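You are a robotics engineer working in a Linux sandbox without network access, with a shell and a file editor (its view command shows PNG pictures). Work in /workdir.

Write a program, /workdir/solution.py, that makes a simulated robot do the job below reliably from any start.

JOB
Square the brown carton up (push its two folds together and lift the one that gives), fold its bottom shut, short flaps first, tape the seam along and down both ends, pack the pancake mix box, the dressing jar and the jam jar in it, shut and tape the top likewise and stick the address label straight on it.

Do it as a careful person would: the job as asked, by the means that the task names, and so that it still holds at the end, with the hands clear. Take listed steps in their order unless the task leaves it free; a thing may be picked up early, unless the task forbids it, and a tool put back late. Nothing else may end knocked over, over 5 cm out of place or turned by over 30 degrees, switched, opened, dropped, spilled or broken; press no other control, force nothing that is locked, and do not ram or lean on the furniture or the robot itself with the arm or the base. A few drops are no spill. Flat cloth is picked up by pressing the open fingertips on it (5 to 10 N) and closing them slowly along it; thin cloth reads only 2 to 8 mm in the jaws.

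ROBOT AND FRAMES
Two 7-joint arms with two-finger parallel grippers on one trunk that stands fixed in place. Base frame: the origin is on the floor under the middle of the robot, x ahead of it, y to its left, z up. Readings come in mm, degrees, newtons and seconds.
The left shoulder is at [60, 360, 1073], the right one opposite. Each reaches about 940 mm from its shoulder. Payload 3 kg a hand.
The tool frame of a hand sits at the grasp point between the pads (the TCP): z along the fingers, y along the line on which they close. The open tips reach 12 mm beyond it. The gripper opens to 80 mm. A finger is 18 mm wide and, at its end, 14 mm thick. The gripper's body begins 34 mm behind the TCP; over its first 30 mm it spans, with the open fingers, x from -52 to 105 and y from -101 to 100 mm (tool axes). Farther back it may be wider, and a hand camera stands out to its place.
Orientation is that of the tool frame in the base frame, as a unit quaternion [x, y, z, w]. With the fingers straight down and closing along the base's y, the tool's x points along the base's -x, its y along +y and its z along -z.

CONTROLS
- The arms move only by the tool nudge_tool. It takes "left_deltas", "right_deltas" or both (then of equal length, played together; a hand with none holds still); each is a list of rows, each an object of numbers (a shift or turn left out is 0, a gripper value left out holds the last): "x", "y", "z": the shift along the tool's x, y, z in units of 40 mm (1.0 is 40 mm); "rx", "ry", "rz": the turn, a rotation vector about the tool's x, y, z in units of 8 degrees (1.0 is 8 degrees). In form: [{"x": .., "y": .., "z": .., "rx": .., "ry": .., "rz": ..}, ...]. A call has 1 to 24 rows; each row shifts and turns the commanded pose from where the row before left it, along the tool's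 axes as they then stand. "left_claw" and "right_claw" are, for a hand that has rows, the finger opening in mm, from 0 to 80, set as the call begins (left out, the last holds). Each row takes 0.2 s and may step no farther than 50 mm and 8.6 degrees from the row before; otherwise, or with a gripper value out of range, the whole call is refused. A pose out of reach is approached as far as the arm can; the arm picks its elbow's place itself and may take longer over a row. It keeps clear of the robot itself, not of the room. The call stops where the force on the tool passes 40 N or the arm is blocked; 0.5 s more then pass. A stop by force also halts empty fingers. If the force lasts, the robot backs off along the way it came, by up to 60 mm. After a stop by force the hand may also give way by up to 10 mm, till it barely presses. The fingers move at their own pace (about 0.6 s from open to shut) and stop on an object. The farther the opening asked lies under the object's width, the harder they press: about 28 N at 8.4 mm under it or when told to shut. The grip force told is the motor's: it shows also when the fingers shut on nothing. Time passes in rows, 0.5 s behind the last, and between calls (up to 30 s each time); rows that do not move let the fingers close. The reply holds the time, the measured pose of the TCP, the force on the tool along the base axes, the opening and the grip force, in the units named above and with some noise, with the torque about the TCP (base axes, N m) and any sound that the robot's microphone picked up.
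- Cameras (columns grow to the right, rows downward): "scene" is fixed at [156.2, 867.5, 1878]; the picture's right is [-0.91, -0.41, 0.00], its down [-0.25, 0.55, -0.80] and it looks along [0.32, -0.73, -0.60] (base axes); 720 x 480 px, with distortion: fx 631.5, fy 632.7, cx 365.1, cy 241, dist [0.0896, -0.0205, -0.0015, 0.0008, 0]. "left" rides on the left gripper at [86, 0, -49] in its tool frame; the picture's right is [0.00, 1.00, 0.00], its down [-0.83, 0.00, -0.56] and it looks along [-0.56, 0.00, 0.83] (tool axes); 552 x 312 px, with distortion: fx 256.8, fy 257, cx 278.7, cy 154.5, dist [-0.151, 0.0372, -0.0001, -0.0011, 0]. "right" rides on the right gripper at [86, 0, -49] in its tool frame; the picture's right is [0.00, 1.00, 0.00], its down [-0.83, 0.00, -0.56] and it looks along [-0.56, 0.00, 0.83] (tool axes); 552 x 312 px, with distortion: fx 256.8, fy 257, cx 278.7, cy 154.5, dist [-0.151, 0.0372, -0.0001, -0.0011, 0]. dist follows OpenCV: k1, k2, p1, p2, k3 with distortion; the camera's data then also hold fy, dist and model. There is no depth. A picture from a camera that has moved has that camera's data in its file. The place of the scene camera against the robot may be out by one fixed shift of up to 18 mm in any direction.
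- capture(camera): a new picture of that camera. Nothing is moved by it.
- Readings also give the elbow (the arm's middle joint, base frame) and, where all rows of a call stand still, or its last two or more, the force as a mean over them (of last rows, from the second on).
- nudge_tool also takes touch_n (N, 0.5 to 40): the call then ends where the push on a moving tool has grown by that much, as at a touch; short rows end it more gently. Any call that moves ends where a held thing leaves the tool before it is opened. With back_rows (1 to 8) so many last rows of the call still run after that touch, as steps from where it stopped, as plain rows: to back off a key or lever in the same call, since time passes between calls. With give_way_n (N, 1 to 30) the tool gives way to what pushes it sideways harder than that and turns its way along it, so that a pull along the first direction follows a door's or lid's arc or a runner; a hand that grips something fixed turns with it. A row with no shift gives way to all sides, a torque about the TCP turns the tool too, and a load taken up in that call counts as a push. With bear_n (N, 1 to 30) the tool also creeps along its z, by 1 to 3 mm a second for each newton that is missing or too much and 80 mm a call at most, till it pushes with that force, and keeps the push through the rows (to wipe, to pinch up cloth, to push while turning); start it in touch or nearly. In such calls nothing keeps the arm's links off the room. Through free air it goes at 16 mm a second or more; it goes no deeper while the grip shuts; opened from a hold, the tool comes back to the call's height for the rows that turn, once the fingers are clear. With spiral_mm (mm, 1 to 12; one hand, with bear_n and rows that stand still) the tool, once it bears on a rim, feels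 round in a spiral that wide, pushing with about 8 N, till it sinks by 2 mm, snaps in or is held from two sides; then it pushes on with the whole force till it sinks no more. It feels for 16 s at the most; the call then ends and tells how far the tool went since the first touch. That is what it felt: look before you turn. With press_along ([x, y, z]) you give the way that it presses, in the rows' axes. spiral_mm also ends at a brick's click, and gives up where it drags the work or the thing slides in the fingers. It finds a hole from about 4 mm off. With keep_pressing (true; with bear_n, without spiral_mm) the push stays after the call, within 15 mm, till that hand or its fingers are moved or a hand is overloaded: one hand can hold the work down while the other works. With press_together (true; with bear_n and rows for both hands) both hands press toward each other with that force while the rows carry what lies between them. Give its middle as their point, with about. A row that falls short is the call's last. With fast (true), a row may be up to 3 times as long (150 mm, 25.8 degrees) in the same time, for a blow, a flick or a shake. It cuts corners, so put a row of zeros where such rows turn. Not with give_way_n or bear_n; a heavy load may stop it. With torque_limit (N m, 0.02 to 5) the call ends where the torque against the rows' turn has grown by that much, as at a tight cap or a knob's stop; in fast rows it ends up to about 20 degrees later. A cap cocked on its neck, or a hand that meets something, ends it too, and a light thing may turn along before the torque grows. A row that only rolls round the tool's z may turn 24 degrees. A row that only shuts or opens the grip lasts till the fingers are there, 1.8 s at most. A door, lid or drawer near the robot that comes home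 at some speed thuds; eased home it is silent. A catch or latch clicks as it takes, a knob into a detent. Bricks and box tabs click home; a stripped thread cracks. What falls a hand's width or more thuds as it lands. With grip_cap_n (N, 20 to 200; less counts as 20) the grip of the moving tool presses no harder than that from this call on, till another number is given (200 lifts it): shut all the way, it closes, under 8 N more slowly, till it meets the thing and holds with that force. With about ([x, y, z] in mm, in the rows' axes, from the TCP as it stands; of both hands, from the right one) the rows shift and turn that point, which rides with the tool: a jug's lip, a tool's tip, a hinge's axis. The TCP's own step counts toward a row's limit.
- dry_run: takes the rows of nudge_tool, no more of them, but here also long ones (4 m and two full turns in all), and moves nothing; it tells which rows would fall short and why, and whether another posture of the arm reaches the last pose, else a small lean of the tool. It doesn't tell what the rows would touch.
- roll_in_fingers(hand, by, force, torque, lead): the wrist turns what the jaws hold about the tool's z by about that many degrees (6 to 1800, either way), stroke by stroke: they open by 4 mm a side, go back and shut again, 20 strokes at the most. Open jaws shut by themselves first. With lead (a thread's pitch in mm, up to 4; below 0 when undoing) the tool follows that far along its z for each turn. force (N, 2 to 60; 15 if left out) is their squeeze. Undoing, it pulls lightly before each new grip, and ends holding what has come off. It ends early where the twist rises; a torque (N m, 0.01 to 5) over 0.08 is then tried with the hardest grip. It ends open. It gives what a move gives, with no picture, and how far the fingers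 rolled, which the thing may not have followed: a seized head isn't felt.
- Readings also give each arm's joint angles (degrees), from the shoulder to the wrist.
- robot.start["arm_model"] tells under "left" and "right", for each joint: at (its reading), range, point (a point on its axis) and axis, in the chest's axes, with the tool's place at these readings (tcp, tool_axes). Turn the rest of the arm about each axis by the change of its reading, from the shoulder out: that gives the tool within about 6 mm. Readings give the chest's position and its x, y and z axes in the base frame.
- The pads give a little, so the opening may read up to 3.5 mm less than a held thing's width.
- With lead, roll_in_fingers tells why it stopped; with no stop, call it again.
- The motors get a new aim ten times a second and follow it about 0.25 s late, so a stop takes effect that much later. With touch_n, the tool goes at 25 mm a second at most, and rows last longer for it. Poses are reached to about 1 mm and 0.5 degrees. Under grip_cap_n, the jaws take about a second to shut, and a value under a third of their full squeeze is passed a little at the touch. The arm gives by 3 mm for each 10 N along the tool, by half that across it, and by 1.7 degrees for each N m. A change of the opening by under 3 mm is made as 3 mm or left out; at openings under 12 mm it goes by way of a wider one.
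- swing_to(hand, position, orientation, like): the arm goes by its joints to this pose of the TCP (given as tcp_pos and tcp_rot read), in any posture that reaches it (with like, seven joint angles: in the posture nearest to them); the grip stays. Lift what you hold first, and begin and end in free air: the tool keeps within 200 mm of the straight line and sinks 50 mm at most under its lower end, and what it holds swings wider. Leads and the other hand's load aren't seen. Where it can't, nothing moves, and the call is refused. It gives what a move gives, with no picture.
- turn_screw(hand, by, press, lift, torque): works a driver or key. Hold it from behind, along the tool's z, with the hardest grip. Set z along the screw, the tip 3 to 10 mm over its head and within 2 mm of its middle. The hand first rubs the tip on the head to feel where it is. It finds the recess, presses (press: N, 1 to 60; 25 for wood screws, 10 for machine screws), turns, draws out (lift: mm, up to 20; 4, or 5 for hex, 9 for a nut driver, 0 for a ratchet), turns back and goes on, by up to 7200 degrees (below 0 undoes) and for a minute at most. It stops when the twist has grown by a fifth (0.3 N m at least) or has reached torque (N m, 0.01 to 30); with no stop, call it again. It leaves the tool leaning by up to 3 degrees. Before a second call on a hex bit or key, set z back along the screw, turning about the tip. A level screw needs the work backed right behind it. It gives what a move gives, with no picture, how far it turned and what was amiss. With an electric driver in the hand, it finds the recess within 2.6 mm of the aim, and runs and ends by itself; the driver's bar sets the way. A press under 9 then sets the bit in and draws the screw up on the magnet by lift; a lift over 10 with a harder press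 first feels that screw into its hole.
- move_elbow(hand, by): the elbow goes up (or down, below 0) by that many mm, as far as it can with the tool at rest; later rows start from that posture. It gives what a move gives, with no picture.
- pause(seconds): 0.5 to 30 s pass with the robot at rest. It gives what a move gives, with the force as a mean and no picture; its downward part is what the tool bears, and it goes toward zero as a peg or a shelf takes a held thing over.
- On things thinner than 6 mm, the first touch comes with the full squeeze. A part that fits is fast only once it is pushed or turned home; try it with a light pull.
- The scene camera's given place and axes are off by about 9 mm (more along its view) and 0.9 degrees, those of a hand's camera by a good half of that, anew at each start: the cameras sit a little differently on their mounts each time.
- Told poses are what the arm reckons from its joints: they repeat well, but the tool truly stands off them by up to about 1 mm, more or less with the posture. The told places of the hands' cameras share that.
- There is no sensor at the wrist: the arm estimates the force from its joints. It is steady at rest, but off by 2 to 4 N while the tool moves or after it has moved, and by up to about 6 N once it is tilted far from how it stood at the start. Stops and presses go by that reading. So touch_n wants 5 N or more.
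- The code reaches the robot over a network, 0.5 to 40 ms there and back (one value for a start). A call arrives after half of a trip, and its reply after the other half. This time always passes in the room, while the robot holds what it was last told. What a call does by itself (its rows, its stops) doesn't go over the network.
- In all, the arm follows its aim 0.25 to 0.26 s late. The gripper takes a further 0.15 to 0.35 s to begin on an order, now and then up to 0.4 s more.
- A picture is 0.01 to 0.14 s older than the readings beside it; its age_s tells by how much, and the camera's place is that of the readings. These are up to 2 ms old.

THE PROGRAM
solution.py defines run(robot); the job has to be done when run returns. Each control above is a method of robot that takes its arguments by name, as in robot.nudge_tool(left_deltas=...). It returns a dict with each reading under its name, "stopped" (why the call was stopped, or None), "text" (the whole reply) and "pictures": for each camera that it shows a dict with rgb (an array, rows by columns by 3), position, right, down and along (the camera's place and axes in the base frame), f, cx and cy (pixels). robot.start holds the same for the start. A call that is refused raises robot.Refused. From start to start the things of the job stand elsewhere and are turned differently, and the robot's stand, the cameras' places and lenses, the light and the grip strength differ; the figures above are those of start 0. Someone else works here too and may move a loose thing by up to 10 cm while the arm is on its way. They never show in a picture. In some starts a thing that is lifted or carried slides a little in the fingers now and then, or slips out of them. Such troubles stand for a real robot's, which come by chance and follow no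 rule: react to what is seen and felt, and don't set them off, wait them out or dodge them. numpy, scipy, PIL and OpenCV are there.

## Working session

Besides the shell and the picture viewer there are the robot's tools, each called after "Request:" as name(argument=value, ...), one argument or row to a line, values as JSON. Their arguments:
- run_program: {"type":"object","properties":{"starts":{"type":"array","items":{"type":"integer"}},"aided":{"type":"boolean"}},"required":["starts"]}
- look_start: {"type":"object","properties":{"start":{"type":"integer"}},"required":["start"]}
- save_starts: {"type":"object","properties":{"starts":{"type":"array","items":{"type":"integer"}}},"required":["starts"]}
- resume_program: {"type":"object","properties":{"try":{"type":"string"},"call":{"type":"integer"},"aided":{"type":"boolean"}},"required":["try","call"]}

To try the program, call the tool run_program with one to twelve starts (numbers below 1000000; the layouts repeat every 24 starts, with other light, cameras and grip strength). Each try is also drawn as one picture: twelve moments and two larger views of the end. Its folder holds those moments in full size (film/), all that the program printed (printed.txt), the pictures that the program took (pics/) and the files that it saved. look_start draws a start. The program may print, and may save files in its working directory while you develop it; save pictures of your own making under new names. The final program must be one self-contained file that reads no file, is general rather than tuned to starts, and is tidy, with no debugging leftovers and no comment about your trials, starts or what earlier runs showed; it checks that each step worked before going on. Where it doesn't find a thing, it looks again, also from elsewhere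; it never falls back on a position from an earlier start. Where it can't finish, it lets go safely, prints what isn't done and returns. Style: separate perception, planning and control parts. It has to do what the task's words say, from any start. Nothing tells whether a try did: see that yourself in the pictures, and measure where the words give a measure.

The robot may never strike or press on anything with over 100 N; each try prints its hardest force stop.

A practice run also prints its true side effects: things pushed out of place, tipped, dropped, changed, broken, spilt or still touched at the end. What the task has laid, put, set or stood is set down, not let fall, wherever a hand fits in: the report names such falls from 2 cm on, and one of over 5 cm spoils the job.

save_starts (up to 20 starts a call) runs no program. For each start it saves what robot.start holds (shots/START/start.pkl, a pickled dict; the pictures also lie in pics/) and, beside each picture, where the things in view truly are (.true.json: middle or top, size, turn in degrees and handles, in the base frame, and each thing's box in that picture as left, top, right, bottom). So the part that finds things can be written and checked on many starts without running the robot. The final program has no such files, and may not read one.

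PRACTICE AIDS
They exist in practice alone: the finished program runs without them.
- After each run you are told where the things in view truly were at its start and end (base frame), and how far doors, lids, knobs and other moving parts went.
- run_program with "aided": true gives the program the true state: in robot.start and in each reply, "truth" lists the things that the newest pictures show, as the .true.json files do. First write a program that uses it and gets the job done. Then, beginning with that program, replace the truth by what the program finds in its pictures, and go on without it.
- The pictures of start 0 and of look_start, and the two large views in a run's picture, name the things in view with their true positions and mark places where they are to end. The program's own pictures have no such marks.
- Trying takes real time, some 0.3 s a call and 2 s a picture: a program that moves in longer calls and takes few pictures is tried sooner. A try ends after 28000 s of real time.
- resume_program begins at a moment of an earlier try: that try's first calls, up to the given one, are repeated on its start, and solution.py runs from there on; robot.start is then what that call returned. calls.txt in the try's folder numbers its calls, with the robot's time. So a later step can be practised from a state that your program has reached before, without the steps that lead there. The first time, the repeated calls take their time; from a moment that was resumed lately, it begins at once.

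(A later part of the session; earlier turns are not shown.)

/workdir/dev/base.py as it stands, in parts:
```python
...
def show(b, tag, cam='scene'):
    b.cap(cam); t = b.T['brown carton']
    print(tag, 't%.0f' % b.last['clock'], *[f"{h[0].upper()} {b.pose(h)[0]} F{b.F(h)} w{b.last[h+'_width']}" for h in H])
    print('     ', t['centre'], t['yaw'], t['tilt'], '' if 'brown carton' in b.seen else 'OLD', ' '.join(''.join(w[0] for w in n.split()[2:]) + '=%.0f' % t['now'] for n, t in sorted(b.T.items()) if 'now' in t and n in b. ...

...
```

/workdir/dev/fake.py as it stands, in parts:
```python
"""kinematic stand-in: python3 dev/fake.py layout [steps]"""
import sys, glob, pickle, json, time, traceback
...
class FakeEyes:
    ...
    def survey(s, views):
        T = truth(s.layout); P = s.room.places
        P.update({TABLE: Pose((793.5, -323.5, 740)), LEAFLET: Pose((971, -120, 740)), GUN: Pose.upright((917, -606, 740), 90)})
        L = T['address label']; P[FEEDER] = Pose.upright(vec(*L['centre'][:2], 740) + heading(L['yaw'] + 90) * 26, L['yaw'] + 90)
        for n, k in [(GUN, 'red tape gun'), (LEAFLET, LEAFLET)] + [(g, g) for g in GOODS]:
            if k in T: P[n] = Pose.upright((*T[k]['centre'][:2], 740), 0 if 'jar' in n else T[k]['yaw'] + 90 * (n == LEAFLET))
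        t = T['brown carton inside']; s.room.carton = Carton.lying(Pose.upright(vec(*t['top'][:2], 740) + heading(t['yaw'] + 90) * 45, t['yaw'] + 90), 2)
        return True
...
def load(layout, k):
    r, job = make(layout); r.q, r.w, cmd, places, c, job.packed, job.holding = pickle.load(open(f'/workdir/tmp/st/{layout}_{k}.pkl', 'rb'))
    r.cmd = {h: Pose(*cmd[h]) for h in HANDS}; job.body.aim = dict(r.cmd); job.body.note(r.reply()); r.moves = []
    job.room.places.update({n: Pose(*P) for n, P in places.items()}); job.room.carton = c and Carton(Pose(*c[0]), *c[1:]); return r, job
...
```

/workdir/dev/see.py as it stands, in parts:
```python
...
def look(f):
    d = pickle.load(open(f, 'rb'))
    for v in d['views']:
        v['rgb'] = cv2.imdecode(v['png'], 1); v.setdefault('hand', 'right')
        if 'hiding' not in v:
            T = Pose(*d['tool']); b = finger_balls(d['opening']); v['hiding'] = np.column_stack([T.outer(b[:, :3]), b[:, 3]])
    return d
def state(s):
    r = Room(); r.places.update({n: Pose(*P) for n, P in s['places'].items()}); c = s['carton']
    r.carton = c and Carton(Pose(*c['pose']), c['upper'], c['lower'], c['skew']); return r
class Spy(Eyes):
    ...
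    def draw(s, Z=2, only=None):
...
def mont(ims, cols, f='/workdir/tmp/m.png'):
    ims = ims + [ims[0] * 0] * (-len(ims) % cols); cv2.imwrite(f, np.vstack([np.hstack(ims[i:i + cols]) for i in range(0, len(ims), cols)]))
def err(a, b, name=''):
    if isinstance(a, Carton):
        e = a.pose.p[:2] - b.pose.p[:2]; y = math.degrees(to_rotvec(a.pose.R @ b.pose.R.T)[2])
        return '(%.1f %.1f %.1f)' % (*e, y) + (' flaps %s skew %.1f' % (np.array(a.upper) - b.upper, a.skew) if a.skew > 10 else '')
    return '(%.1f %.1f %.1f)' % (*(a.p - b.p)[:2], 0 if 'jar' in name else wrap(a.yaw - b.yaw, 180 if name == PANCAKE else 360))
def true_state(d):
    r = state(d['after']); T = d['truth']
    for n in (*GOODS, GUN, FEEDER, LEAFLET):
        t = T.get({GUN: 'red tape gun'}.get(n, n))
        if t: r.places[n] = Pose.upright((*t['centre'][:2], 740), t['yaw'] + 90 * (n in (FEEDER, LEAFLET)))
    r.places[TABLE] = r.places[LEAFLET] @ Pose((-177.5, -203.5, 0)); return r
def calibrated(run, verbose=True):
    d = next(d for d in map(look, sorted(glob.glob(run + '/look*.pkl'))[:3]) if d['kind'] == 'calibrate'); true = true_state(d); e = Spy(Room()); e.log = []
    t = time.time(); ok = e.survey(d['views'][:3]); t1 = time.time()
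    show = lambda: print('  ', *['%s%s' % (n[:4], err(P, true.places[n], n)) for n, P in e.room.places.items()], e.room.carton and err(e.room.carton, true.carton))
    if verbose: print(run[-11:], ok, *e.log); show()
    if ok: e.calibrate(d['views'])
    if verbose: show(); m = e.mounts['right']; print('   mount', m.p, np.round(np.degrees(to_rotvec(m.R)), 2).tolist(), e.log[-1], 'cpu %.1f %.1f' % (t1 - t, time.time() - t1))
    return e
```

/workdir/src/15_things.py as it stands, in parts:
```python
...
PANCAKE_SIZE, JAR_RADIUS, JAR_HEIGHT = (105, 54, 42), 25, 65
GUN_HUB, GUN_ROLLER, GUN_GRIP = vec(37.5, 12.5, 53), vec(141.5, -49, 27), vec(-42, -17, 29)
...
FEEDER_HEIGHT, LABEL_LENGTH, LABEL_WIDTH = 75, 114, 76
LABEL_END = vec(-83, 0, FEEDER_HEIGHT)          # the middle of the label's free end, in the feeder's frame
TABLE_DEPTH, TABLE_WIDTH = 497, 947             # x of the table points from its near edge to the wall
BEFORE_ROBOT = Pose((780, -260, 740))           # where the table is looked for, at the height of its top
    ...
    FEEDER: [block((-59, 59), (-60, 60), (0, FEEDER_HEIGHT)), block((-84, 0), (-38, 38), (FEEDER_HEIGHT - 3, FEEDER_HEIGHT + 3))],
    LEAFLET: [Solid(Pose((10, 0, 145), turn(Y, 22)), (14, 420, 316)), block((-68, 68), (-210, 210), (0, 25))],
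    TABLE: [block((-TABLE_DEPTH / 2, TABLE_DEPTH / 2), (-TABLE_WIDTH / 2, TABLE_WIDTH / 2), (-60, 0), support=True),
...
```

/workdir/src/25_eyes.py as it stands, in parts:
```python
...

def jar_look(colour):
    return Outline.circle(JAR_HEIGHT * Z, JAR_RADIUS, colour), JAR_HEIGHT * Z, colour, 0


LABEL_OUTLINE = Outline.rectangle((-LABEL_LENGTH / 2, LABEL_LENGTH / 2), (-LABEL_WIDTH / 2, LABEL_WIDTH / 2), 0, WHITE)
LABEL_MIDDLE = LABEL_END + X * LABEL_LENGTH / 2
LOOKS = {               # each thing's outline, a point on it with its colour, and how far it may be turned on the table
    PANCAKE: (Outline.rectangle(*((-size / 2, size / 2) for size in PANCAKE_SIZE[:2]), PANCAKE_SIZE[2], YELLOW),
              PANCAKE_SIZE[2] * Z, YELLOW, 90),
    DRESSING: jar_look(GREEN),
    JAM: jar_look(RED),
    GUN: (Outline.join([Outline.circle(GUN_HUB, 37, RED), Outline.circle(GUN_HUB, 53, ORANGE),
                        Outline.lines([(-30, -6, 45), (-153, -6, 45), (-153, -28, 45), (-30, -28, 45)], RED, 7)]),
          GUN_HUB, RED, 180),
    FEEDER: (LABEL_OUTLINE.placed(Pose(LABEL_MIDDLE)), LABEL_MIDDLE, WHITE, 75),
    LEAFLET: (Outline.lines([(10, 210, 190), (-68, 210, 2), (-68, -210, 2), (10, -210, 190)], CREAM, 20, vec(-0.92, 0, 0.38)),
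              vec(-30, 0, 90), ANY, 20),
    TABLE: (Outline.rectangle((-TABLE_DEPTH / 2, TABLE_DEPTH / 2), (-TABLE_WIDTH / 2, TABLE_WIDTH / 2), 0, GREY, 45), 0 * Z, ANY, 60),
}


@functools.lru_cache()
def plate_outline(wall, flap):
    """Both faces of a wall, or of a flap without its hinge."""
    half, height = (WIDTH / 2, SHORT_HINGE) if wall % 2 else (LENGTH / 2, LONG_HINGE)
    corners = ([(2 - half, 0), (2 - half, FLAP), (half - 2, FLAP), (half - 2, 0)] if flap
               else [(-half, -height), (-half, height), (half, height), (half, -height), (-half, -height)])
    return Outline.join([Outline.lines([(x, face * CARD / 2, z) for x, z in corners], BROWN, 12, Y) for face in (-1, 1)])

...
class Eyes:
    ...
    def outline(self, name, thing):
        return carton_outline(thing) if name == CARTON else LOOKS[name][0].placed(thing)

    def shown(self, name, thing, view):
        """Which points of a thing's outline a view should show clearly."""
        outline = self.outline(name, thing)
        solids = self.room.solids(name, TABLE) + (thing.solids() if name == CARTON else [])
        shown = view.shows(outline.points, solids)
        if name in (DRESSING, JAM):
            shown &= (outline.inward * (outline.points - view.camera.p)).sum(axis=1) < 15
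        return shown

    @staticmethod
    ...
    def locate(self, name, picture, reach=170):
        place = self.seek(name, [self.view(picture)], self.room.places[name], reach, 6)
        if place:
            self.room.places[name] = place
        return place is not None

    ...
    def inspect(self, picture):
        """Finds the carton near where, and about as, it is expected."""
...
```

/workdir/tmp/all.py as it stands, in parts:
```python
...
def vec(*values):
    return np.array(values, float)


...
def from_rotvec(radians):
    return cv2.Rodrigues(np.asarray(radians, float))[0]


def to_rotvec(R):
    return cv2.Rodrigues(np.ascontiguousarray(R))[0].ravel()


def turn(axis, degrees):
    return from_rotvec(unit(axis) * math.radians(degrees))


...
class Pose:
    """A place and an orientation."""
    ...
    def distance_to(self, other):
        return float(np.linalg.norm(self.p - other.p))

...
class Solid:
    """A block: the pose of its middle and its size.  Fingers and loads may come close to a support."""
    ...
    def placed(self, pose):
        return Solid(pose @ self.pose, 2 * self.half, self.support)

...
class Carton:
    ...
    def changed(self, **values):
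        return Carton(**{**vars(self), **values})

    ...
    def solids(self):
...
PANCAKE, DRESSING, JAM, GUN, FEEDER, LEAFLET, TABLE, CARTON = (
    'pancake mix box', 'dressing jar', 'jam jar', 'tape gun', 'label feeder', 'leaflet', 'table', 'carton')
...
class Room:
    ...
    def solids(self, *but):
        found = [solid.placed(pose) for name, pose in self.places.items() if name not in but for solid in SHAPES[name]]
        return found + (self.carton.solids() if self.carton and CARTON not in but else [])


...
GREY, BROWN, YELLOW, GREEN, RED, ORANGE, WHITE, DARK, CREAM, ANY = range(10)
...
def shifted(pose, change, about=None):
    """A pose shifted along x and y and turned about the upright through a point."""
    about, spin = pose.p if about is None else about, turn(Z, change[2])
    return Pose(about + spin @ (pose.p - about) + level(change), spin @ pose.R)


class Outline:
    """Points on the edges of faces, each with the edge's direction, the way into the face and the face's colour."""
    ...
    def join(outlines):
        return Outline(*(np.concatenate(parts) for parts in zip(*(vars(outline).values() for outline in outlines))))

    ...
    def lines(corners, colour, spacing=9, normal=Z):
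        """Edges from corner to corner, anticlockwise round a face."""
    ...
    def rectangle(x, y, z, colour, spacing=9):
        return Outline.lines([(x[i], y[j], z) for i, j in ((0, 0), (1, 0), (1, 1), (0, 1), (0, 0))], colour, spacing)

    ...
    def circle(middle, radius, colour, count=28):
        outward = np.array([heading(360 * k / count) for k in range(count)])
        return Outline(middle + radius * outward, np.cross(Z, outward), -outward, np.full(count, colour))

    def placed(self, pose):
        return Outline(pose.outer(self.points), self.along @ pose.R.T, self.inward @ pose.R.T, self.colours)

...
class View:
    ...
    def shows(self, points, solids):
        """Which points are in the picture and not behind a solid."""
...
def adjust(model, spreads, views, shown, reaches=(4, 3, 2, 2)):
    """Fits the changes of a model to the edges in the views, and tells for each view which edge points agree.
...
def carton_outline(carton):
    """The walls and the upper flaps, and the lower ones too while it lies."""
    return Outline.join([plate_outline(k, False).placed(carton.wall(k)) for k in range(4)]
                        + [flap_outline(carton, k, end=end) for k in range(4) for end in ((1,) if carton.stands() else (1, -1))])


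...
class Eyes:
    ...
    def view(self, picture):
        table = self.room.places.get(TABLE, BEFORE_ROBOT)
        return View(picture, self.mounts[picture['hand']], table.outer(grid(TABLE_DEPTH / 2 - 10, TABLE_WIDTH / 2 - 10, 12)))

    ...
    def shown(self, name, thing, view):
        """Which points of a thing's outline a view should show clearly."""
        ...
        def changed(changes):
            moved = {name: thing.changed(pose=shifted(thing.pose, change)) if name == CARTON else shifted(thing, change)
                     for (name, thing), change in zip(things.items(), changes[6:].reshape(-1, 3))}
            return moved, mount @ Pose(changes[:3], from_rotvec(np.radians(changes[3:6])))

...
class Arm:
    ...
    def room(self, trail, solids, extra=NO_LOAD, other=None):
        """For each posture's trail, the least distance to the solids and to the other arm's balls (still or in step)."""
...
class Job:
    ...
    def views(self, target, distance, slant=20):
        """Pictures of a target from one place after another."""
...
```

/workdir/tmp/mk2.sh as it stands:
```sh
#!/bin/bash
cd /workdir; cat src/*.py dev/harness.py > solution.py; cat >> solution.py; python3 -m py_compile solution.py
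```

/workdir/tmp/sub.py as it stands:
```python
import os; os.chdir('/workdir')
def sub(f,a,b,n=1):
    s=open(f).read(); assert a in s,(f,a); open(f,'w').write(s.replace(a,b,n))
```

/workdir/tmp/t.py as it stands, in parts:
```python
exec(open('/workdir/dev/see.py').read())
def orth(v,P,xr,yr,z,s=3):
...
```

View /workdir/tmp/m.png

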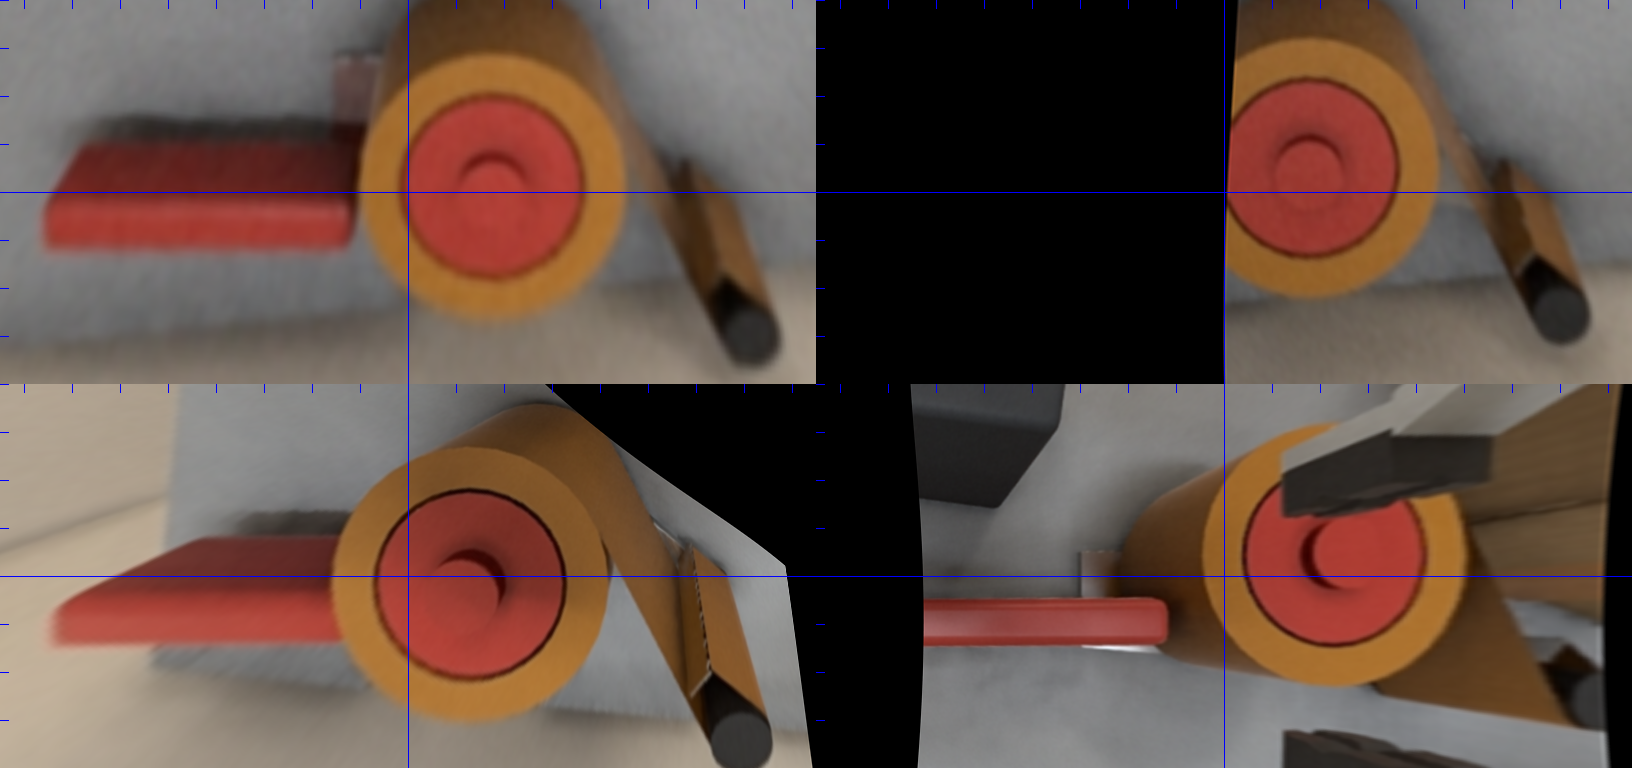

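```bash
cd /workdir && cat > dev/dims.py <<'E'
exec(open('/workdir/dev/see.py').read())
D0 = dict(jr=24.0, jz=64.5, px=105, py=54, pz=42, hx=37.5, hy=12.5, hz=53, r0=38, r1=53, v0=-7.5, v1=-26.5, u0=-151, rx=141.5, ry=-49, rz=54, rr=12, lx=-26, ll=114, lw=76, lz=75,
          t0=-248, t1=248, t2=-445, t3=474, f0=-68, f1=210, f2=10, fz=2)
def looks(D):
    g = type('G', (), D); hub = vec(g.hx, g.hy, g.hz); ring = Outline.circle(hub, g.r0, ORANGE); ring.inward = -ring.inward
    L = lambda c, col, n, nrm=Z: Outline.join([Outline.lines([a, b], col, np.linalg.norm(np.subtract(a, b)) / k, nrm) for a, b, k in zip(c, c[1:], n)])
    R = lambda x, y, z, col, n: L([(x[i], y[j], z) for i, j in ((0, 0), (1, 0), (1, 1), (0, 1), (0, 0))], col, n * 2)
    return {PANCAKE: R((-g.px / 2, g.px / 2), (-g.py / 2, g.py / 2), g.pz, YELLOW, [12, 6]), DRESSING: Outline.circle(g.jz * Z, g.jr, GREEN), JAM: Outline.circle(g.jz * Z, g.jr, RED),
        GUN: Outline.join([ring, Outline.circle(hub, g.r1, ORANGE), L([(-34, g.v0, 43.5), (g.u0, g.v0, 43.5), (g.u0, g.v1, 43.5), (-34, g.v1, 43.5)], RED, [14, 2, 14]), Outline.circle(vec(g.rx, g.ry, g.rz), g.rr, DARK, 10)]),
        FEEDER: R((g.lx - g.ll / 2, g.lx + g.ll / 2), (-g.lw / 2, g.lw / 2), g.lz, WHITE, [12, 8]),
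        LEAFLET: L([(g.f2, g.f1, 190), (g.f0, g.f1, g.fz), (g.f0, -g.f1, g.fz), (g.f2, -g.f1, 190)], CREAM, [8, 16, 8], vec(-0.92, 0, 0.38)),
        TABLE: R((g.t0, g.t1), (g.t2, g.t3), 0, GREY, [11, 20])}
runs = sys.argv[1:]; items = []; views = []; owner = []; M = []
for ri, run in enumerate(runs):
    e = calibrated(run, False); M.append(e.mounts['right']); base = None
    for f in sorted(glob.glob(run + '/look*.pkl')):
        d = look(f)
        if d['kind'] == 'calibrate': r = base = true_state(d); names = list(looks(D0)) + [CARTON]
        elif d['kind'] == 'locate' and d['views'][0]['hand'] == 'right' and {GUN: 'red tape gun'}.get(d['name'], d['name']) in d['truth']: r = state(d['after']); r.places.update({n: base.places[n] for n in (TABLE, LEAFLET)}); names = [d['name']]
        else: continue
        e.room = r; mine = []
        for n in names:
            th = r.carton if n == CARTON else r.places[n]
            k = next((k for k, (rj, m, t) in enumerate(items) if rj == ri and m == n and n != CARTON and t.distance_to(th) < .1), None)
            if k is None: items.append((ri, n, th)); k = len(items) - 1
            mine.append(k)
        for p in d['views']: views.append((e.view(p), mine, r)); owner.append(ri)
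def outs(x):
    Lk = looks(dict(zip(D0, np.array(list(D0.values())) + x[:len(D0)]))); c = x[len(D0) + 6 * len(runs):].reshape(-1, 3)
    return [carton_outline(t.changed(pose=shifted(t.pose, c[k]))) if n == CARTON else Lk[n].placed(shifted(t, c[k])) for k, (_, n, t) in enumerate(items)]
def mounts(x): return [m @ Pose(c[:3], from_rotvec(np.radians(c[3:]))) for m, c in zip(M, x[len(D0):len(D0) + 6 * len(runs)].reshape(-1, 6))]
def model(x): m = mounts(x); return Outline.join(outs(x)), [v.told @ m[ri] for (v, _, _), ri in zip(views, owner)]
sp = [10] * len(D0) + [5, 5, 5, .6, .6, .6] * len(runs) + [.15, .15, .15] * len(items); O = outs(np.zeros(len(sp))); shown = []
for v, mine, r in views:
    s = []
    for k, (_, n, t) in enumerate(items):
        o = O[k]; m = np.zeros(len(o.points), bool)
        if k in mine:
            m = v.shows(o.points, r.solids(n, TABLE) + (t.solids() if n == CARTON else []))
            m &= ~np.isin(o.colours, (RED, GREEN)) | ((o.inward * (o.points - v.camera.p)).sum(1) < 15)
        s.append(m)
    shown.append(np.concatenate(s))
x, ag = adjust(model, sp, [v for v, _, _ in views], shown, (10, 8, 6, 4, 3, 2, 2))
print({k: round(float(v + dx), 1) for (k, v), dx in zip(D0.items(), x)}, ag.sum(), np.sum(shown))
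for m in mounts(x): print(m.p, np.round(np.degrees(to_rotvec(m.R)), 2).tolist())
print(*['%s%s' % (n[:3], c) for (_, n, _), c in zip(items, x[len(D0) + 6 * len(runs):].reshape(-1, 3)) if abs(c).max() > .6])
E
OMP_NUM_THREADS=1 python3 dev/dims.py /workdir/runs/065_start{10,19,21}
```

```text
{'jr': 24.2, 'jz': 62.8, 'px': 105.6, 'py': 54.1, 'pz': 40.7, 'hx': 36.6, 'hy': 10.7, 'hz': 54.1, 'r0': 38.1, 'r1': 53.6, 'v0': -7.5, 'v1': -26.8, 'u0': -151.4, 'rx': 141.6, 'ry': -50.9, 'rz': 54.2, 'rr': 12.0, 'lx': -26.5, 'll': 116.1, 'lw': 76.5, 'lz': 75.8, 't0': -251.1, 't1': 247.6, 't2': -444.0, 't3': 460.3, 'f0': -69.6, 'f1': 210.1, 'f2': -5.1, 'fz': 5.2} 6619 8189
[-0.1 -2.2 -3.4] [-0.33, 0.05, -0.45]
[-0.6 -0.   9.6] [-0.67, -0.47, -0.23]
[-4.8  0.2 -5.4] [-0.46, -0.37, 0.19]
```

```bash
cd /workdir && python3 - <<'E'
exec(open('/workdir/tmp/sub.py').read())
s=open('src/25_eyes.py').read(); a=s.index('def jar_look'); b=s.index('@functools.lru_cache')
s=s[:a]+'''def jar_look(colour):
    return Outline.circle(62.8 * Z, 24.2, colour), JAR_HEIGHT * Z, colour, 0


def gun_outline():
    """The ring of the roll, the top of the handle and the end of the roller."""
    hub = vec(36.6, 10.7, 54.1)
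    core = Outline.circle(hub, 38.1, ORANGE)
    handle = Outline.lines([(-34, -7.5, 43.5), (-151.4, -7.5, 43.5), (-151.4, -26.8, 43.5), (-34, -26.8, 43.5)], RED, 7)
    return Outline.join([Outline(core.points, core.along, -core.inward, core.colours), Outline.circle(hub, 53.6, ORANGE), handle,
                         Outline.circle(vec(141.6, -50.9, 54.2), 12, DARK, 10)])


LABEL_OUTLINE = Outline.rectangle((-58, 58), (-38.2, 38.2), 0.8, WHITE)
LABEL_MIDDLE = LABEL_END + X * LABEL_LENGTH / 2
LOOKS = {               # each thing's outline, a point on it with its colour, and how far it may be turned on the table
    PANCAKE: (Outline.rectangle((-52.8, 52.8), (-27, 27), 40.7, YELLOW), PANCAKE_SIZE[2] * Z, YELLOW, 90),
    DRESSING: jar_look(GREEN),
    JAM: jar_look(RED),
    GUN: (gun_outline(), GUN_HUB, RED, 180),
    FEEDER: (LABEL_OUTLINE.placed(Pose(LABEL_MIDDLE)), LABEL_MIDDLE, WHITE, 75),
    LEAFLET: (Outline.lines([(-5, 210, 190), (-69.6, 210, 5), (-69.6, -210, 5), (-5, -210, 190)], CREAM, 20, vec(-0.94, 0, 0.33)),
              vec(-30, 0, 90), ANY, 20),
    TABLE: (Outline.rectangle((-TABLE_DEPTH / 2, TABLE_DEPTH / 2), (-TABLE_WIDTH / 2, TABLE_WIDTH / 2), 0, GREY, 45), 0 * Z, ANY, 60),
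}


'''+s[b:]
open('src/25_eyes.py','w').write(s)
sub('src/25_eyes.py','''        """Which points of a thing's outline a view should show clearly."""''','''        """Which points of a thing's outline a view should show.  The red and green edges are round and show only as contours."""''')
sub('src/25_eyes.py','''        shown = view.shows(outline.points, solids)
        if name in (DRESSING, JAM):
            shown &= (outline.inward * (outline.points - view.camera.p)).sum(axis=1) < 15
        return shown
''','''        contour = (outline.inward * (outline.points - view.camera.p)).sum(axis=1) < 15
        return view.shows(outline.points, solids) & (contour | ~np.isin(outline.colours, (RED, GREEN)))
''')
sub('src/15_things.py','TABLE_DEPTH, TABLE_WIDTH = 497, 947','TABLE_DEPTH, TABLE_WIDTH = 499, 904')
sub('src/15_things.py','''Solid(Pose((10, 0, 145), turn(Y, 22)), (14, 420, 316))''','''Solid(Pose((-14, 0, 145), turn(Y, 19.5)), (14, 420, 310))''')
for f in ('dev/see.py','dev/harness.py'): sub(f,'-177.5, -203.5','-179, -195.5')
sub('dev/fake.py','793.5, -323.5','792, -315.5')
sub('dev/fake.py','''        t = T['brown carton inside']''','''        P[TABLE] = P[LEAFLET] @ Pose((-179, -195.5, 0))
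        t = T['brown carton inside']''')
E
python3 - <<'E'
import pickle,json
for L in (19,21):
    T=pickle.load(open('/workdir/runs/065_start%d/look002.pkl'%L,'rb'))['truth']; json.dump(list(T.values()),open('/workdir/dev/truth%d.json'%L,'w'))
E
cat > tmp/t.py <<'E'
exec(open('/workdir/dev/see.py').read())
E={L:calibrated('/workdir/runs/065_start%d'%L) for L in (10,21,19)}
def replay(e,files,ims=None):
    for f in files:
        d=look(f)
        if d['kind'] not in('locate','inspect'): continue
        e.room=state(d['prior']); tr=state(d['after']); t=time.time(); e.log=[]
        for r in (e.room,tr): r.places[TABLE]=r.places[LEAFLET]@Pose((-179,-195.5,0))
        if d['kind']=='locate':
            ok=e.locate(d['name'],d['views'][0]); out=err(e.room.places[d['name']],tr.places[d['name']],d['name'])
        else: ok=e.inspect(d['views'][0]); out=err(e.room.carton,tr.carton)
        print(f[14:17],f[-7:-4],d['views'][0]['hand'][0],'' if ok else 'MISS',*e.log,out,'%.1fs'%(time.time()-t))
        if ims is not None and d['kind']=='inspect': ims+=e.draw(1.5)
ims=[]
replay(E[10],sorted(glob.glob('/workdir/runs/065_start10/look*.pkl')))
replay(E[19],sorted(glob.glob('/workdir/runs/06[567]_start19/look*.pkl')),ims)
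mont(ims[-6:],2)
E
OMP_NUM_THREADS=1 python3 tmp/t.py
```

```text
065_start10 True tabl 63/125 leaf 88/104 labe 48/83 tape 159/178 panc 71/72 dres 26/30 jam  27/30 cart 694/814
   tabl(2.4 -12.8 -3.3) leaf(0.6 -2.4 -0.3) labe(-0.6 6.9 -0.2) tape(-5.3 1.4 -0.7) panc(2.6 -1.0 -1.2) dres(0.4 -3.1 0.0) jam (1.2 -2.0 0.0) (1.9 0.7 -0.8)
   tabl(1.6 -10.4 -3.0) leaf(1.3 -0.6 -0.2) labe(0.6 0.8 0.4) tape(0.7 -0.0 -0.5) panc(1.0 0.0 -0.7) dres(1.3 -0.9 0.0) jam (0.5 0.1 0.0) (1.3 -1.1 -0.5)
   mount [-1.3 -1.7 -3.5] [-0.31, 0.12, -0.38] all 2149/2622 cpu 9.1 1.2
065_start21 True tabl 58/128 leaf 90/105 labe 65/84 tape 153/192 panc 60/72 dres 29/30 jam  26/30 cart 567/776
   tabl(12.3 -19.5 0.8) leaf(-0.5 7.5 0.1) labe(-0.8 12.7 0.0) tape(-9.1 12.6 0.3) panc(-6.9 2.3 -0.0) dres(-11.6 0.1 0.0) jam (-8.7 3.4 0.0) (-2.9 6.5 0.3)
   tabl(14.3 -23.8 0.0) leaf(-0.4 -0.0 -0.3) labe(-1.1 0.6 -0.5) tape(-1.4 0.4 0.1) panc(-1.1 -0.4 0.3) dres(-2.7 -0.5 0.0) jam (-1.4 0.0 0.0) (-1.4 -1.1 -0.3)
   mount [-6.2 -0.6 -5.2] [-0.45, -0.24, 0.15] all 2410/2896 cpu 7.0 1.6
065_start19 True tabl 37/127 leaf 69/103 labe 65/84 tape 128/168 panc 39/72 dres 19/31 jam  18/31 cart 476/821
   tabl(-9.4 2.0 0.1) leaf(-8.2 -3.1 0.2) labe(-8.1 1.8 0.6) tape(-2.9 6.6 -1.0) panc(-10.1 1.6 0.2) dres(-5.7 7.5 0.0) jam (-6.7 -0.0 0.0) (-4.8 0.0 -0.9)
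   tabl(-0.2 -1.0 -0.0) leaf(-0.1 -1.6 -0.0) labe(-2.0 -0.5 -0.2) tape(-0.9 -1.1 -0.2) panc(-0.1 -1.5 0.1) dres(-0.8 -1.2 0.0) jam (-0.4 -1.4 0.0) (-0.9 -2.3 0.1)
   mount [-1.5 -1.1  9.5] [-0.73, -0.47, -0.16] all 2199/2643 cpu 10.9 1.5
065 003 r  cart 238/312 (1.4 -1.4 -0.5) 0.4s
065 004 r  panc 36/36 (1.6 -0.8 -0.4) 0.3s
065 005 r  panc 29/36 (0.9 -1.0 -0.2) 0.3s
065 006 r  dres 17/17 (1.6 0.2 0.0) 0.1s
065 007 r  dres 17/17 (2.3 -0.5 0.0) 0.1s
065 008 r  cart 236/301 (0.1 -1.6 -0.3) 0.4s
065 009 r  cart 139/193 (0.2 -23.1 0.0) flaps [0. 0. 0. 0.] skew 89.9 0.9s
065 003 r  cart 258/316 (-1.2 -2.4 0.0) 0.4s
065 004 r  jam  17/17 (-0.8 -1.3 0.0) 0.1s
065 005 r  jam  19/19 (-0.4 -1.1 0.0) 0.1s
065 006 r  dres 17/17 (-0.8 -1.0 0.0) 0.1s
065 007 r  dres 18/18 (-0.7 -1.0 0.0) 0.1s
065 008 r  cart 227/305 (-2.1 -2.0 -0.6) 0.3s
065 009 r  cart 150/195 (-2.1 -24.5 -0.3) flaps [0. 0. 0. 0.] skew 90.2 0.8s
066 001 r  cart 146/195 (-1.4 -30.7 0.1) flaps [0. 0. 0. 0.] skew 90.2 0.8s
066 002 r  cart 195/333 (-12.7 -0.9 -0.2) flaps [  0.6 -10.1   1.1   4.2] skew 87.5 2.5s
066 003 r  cart 195/311 (0.9 0.6 0.1) flaps [-1.1  2.3  1.1 -1.1] skew 89.3 2.4s
066 004 r  cart 212/295 (-2.3 -0.4 -0.2) flaps [-0.6  1.6  0.6 -0.4] skew 88.2 2.3s
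066 005 r  cart 94/100 (-1.5 -0.8 -0.0) flaps [-15.7   0.   -0.6   0. ] skew 89.2 1.6s
067 001 r  tape 85/86 (14.3 1.4 -2.3) 2.3s
```

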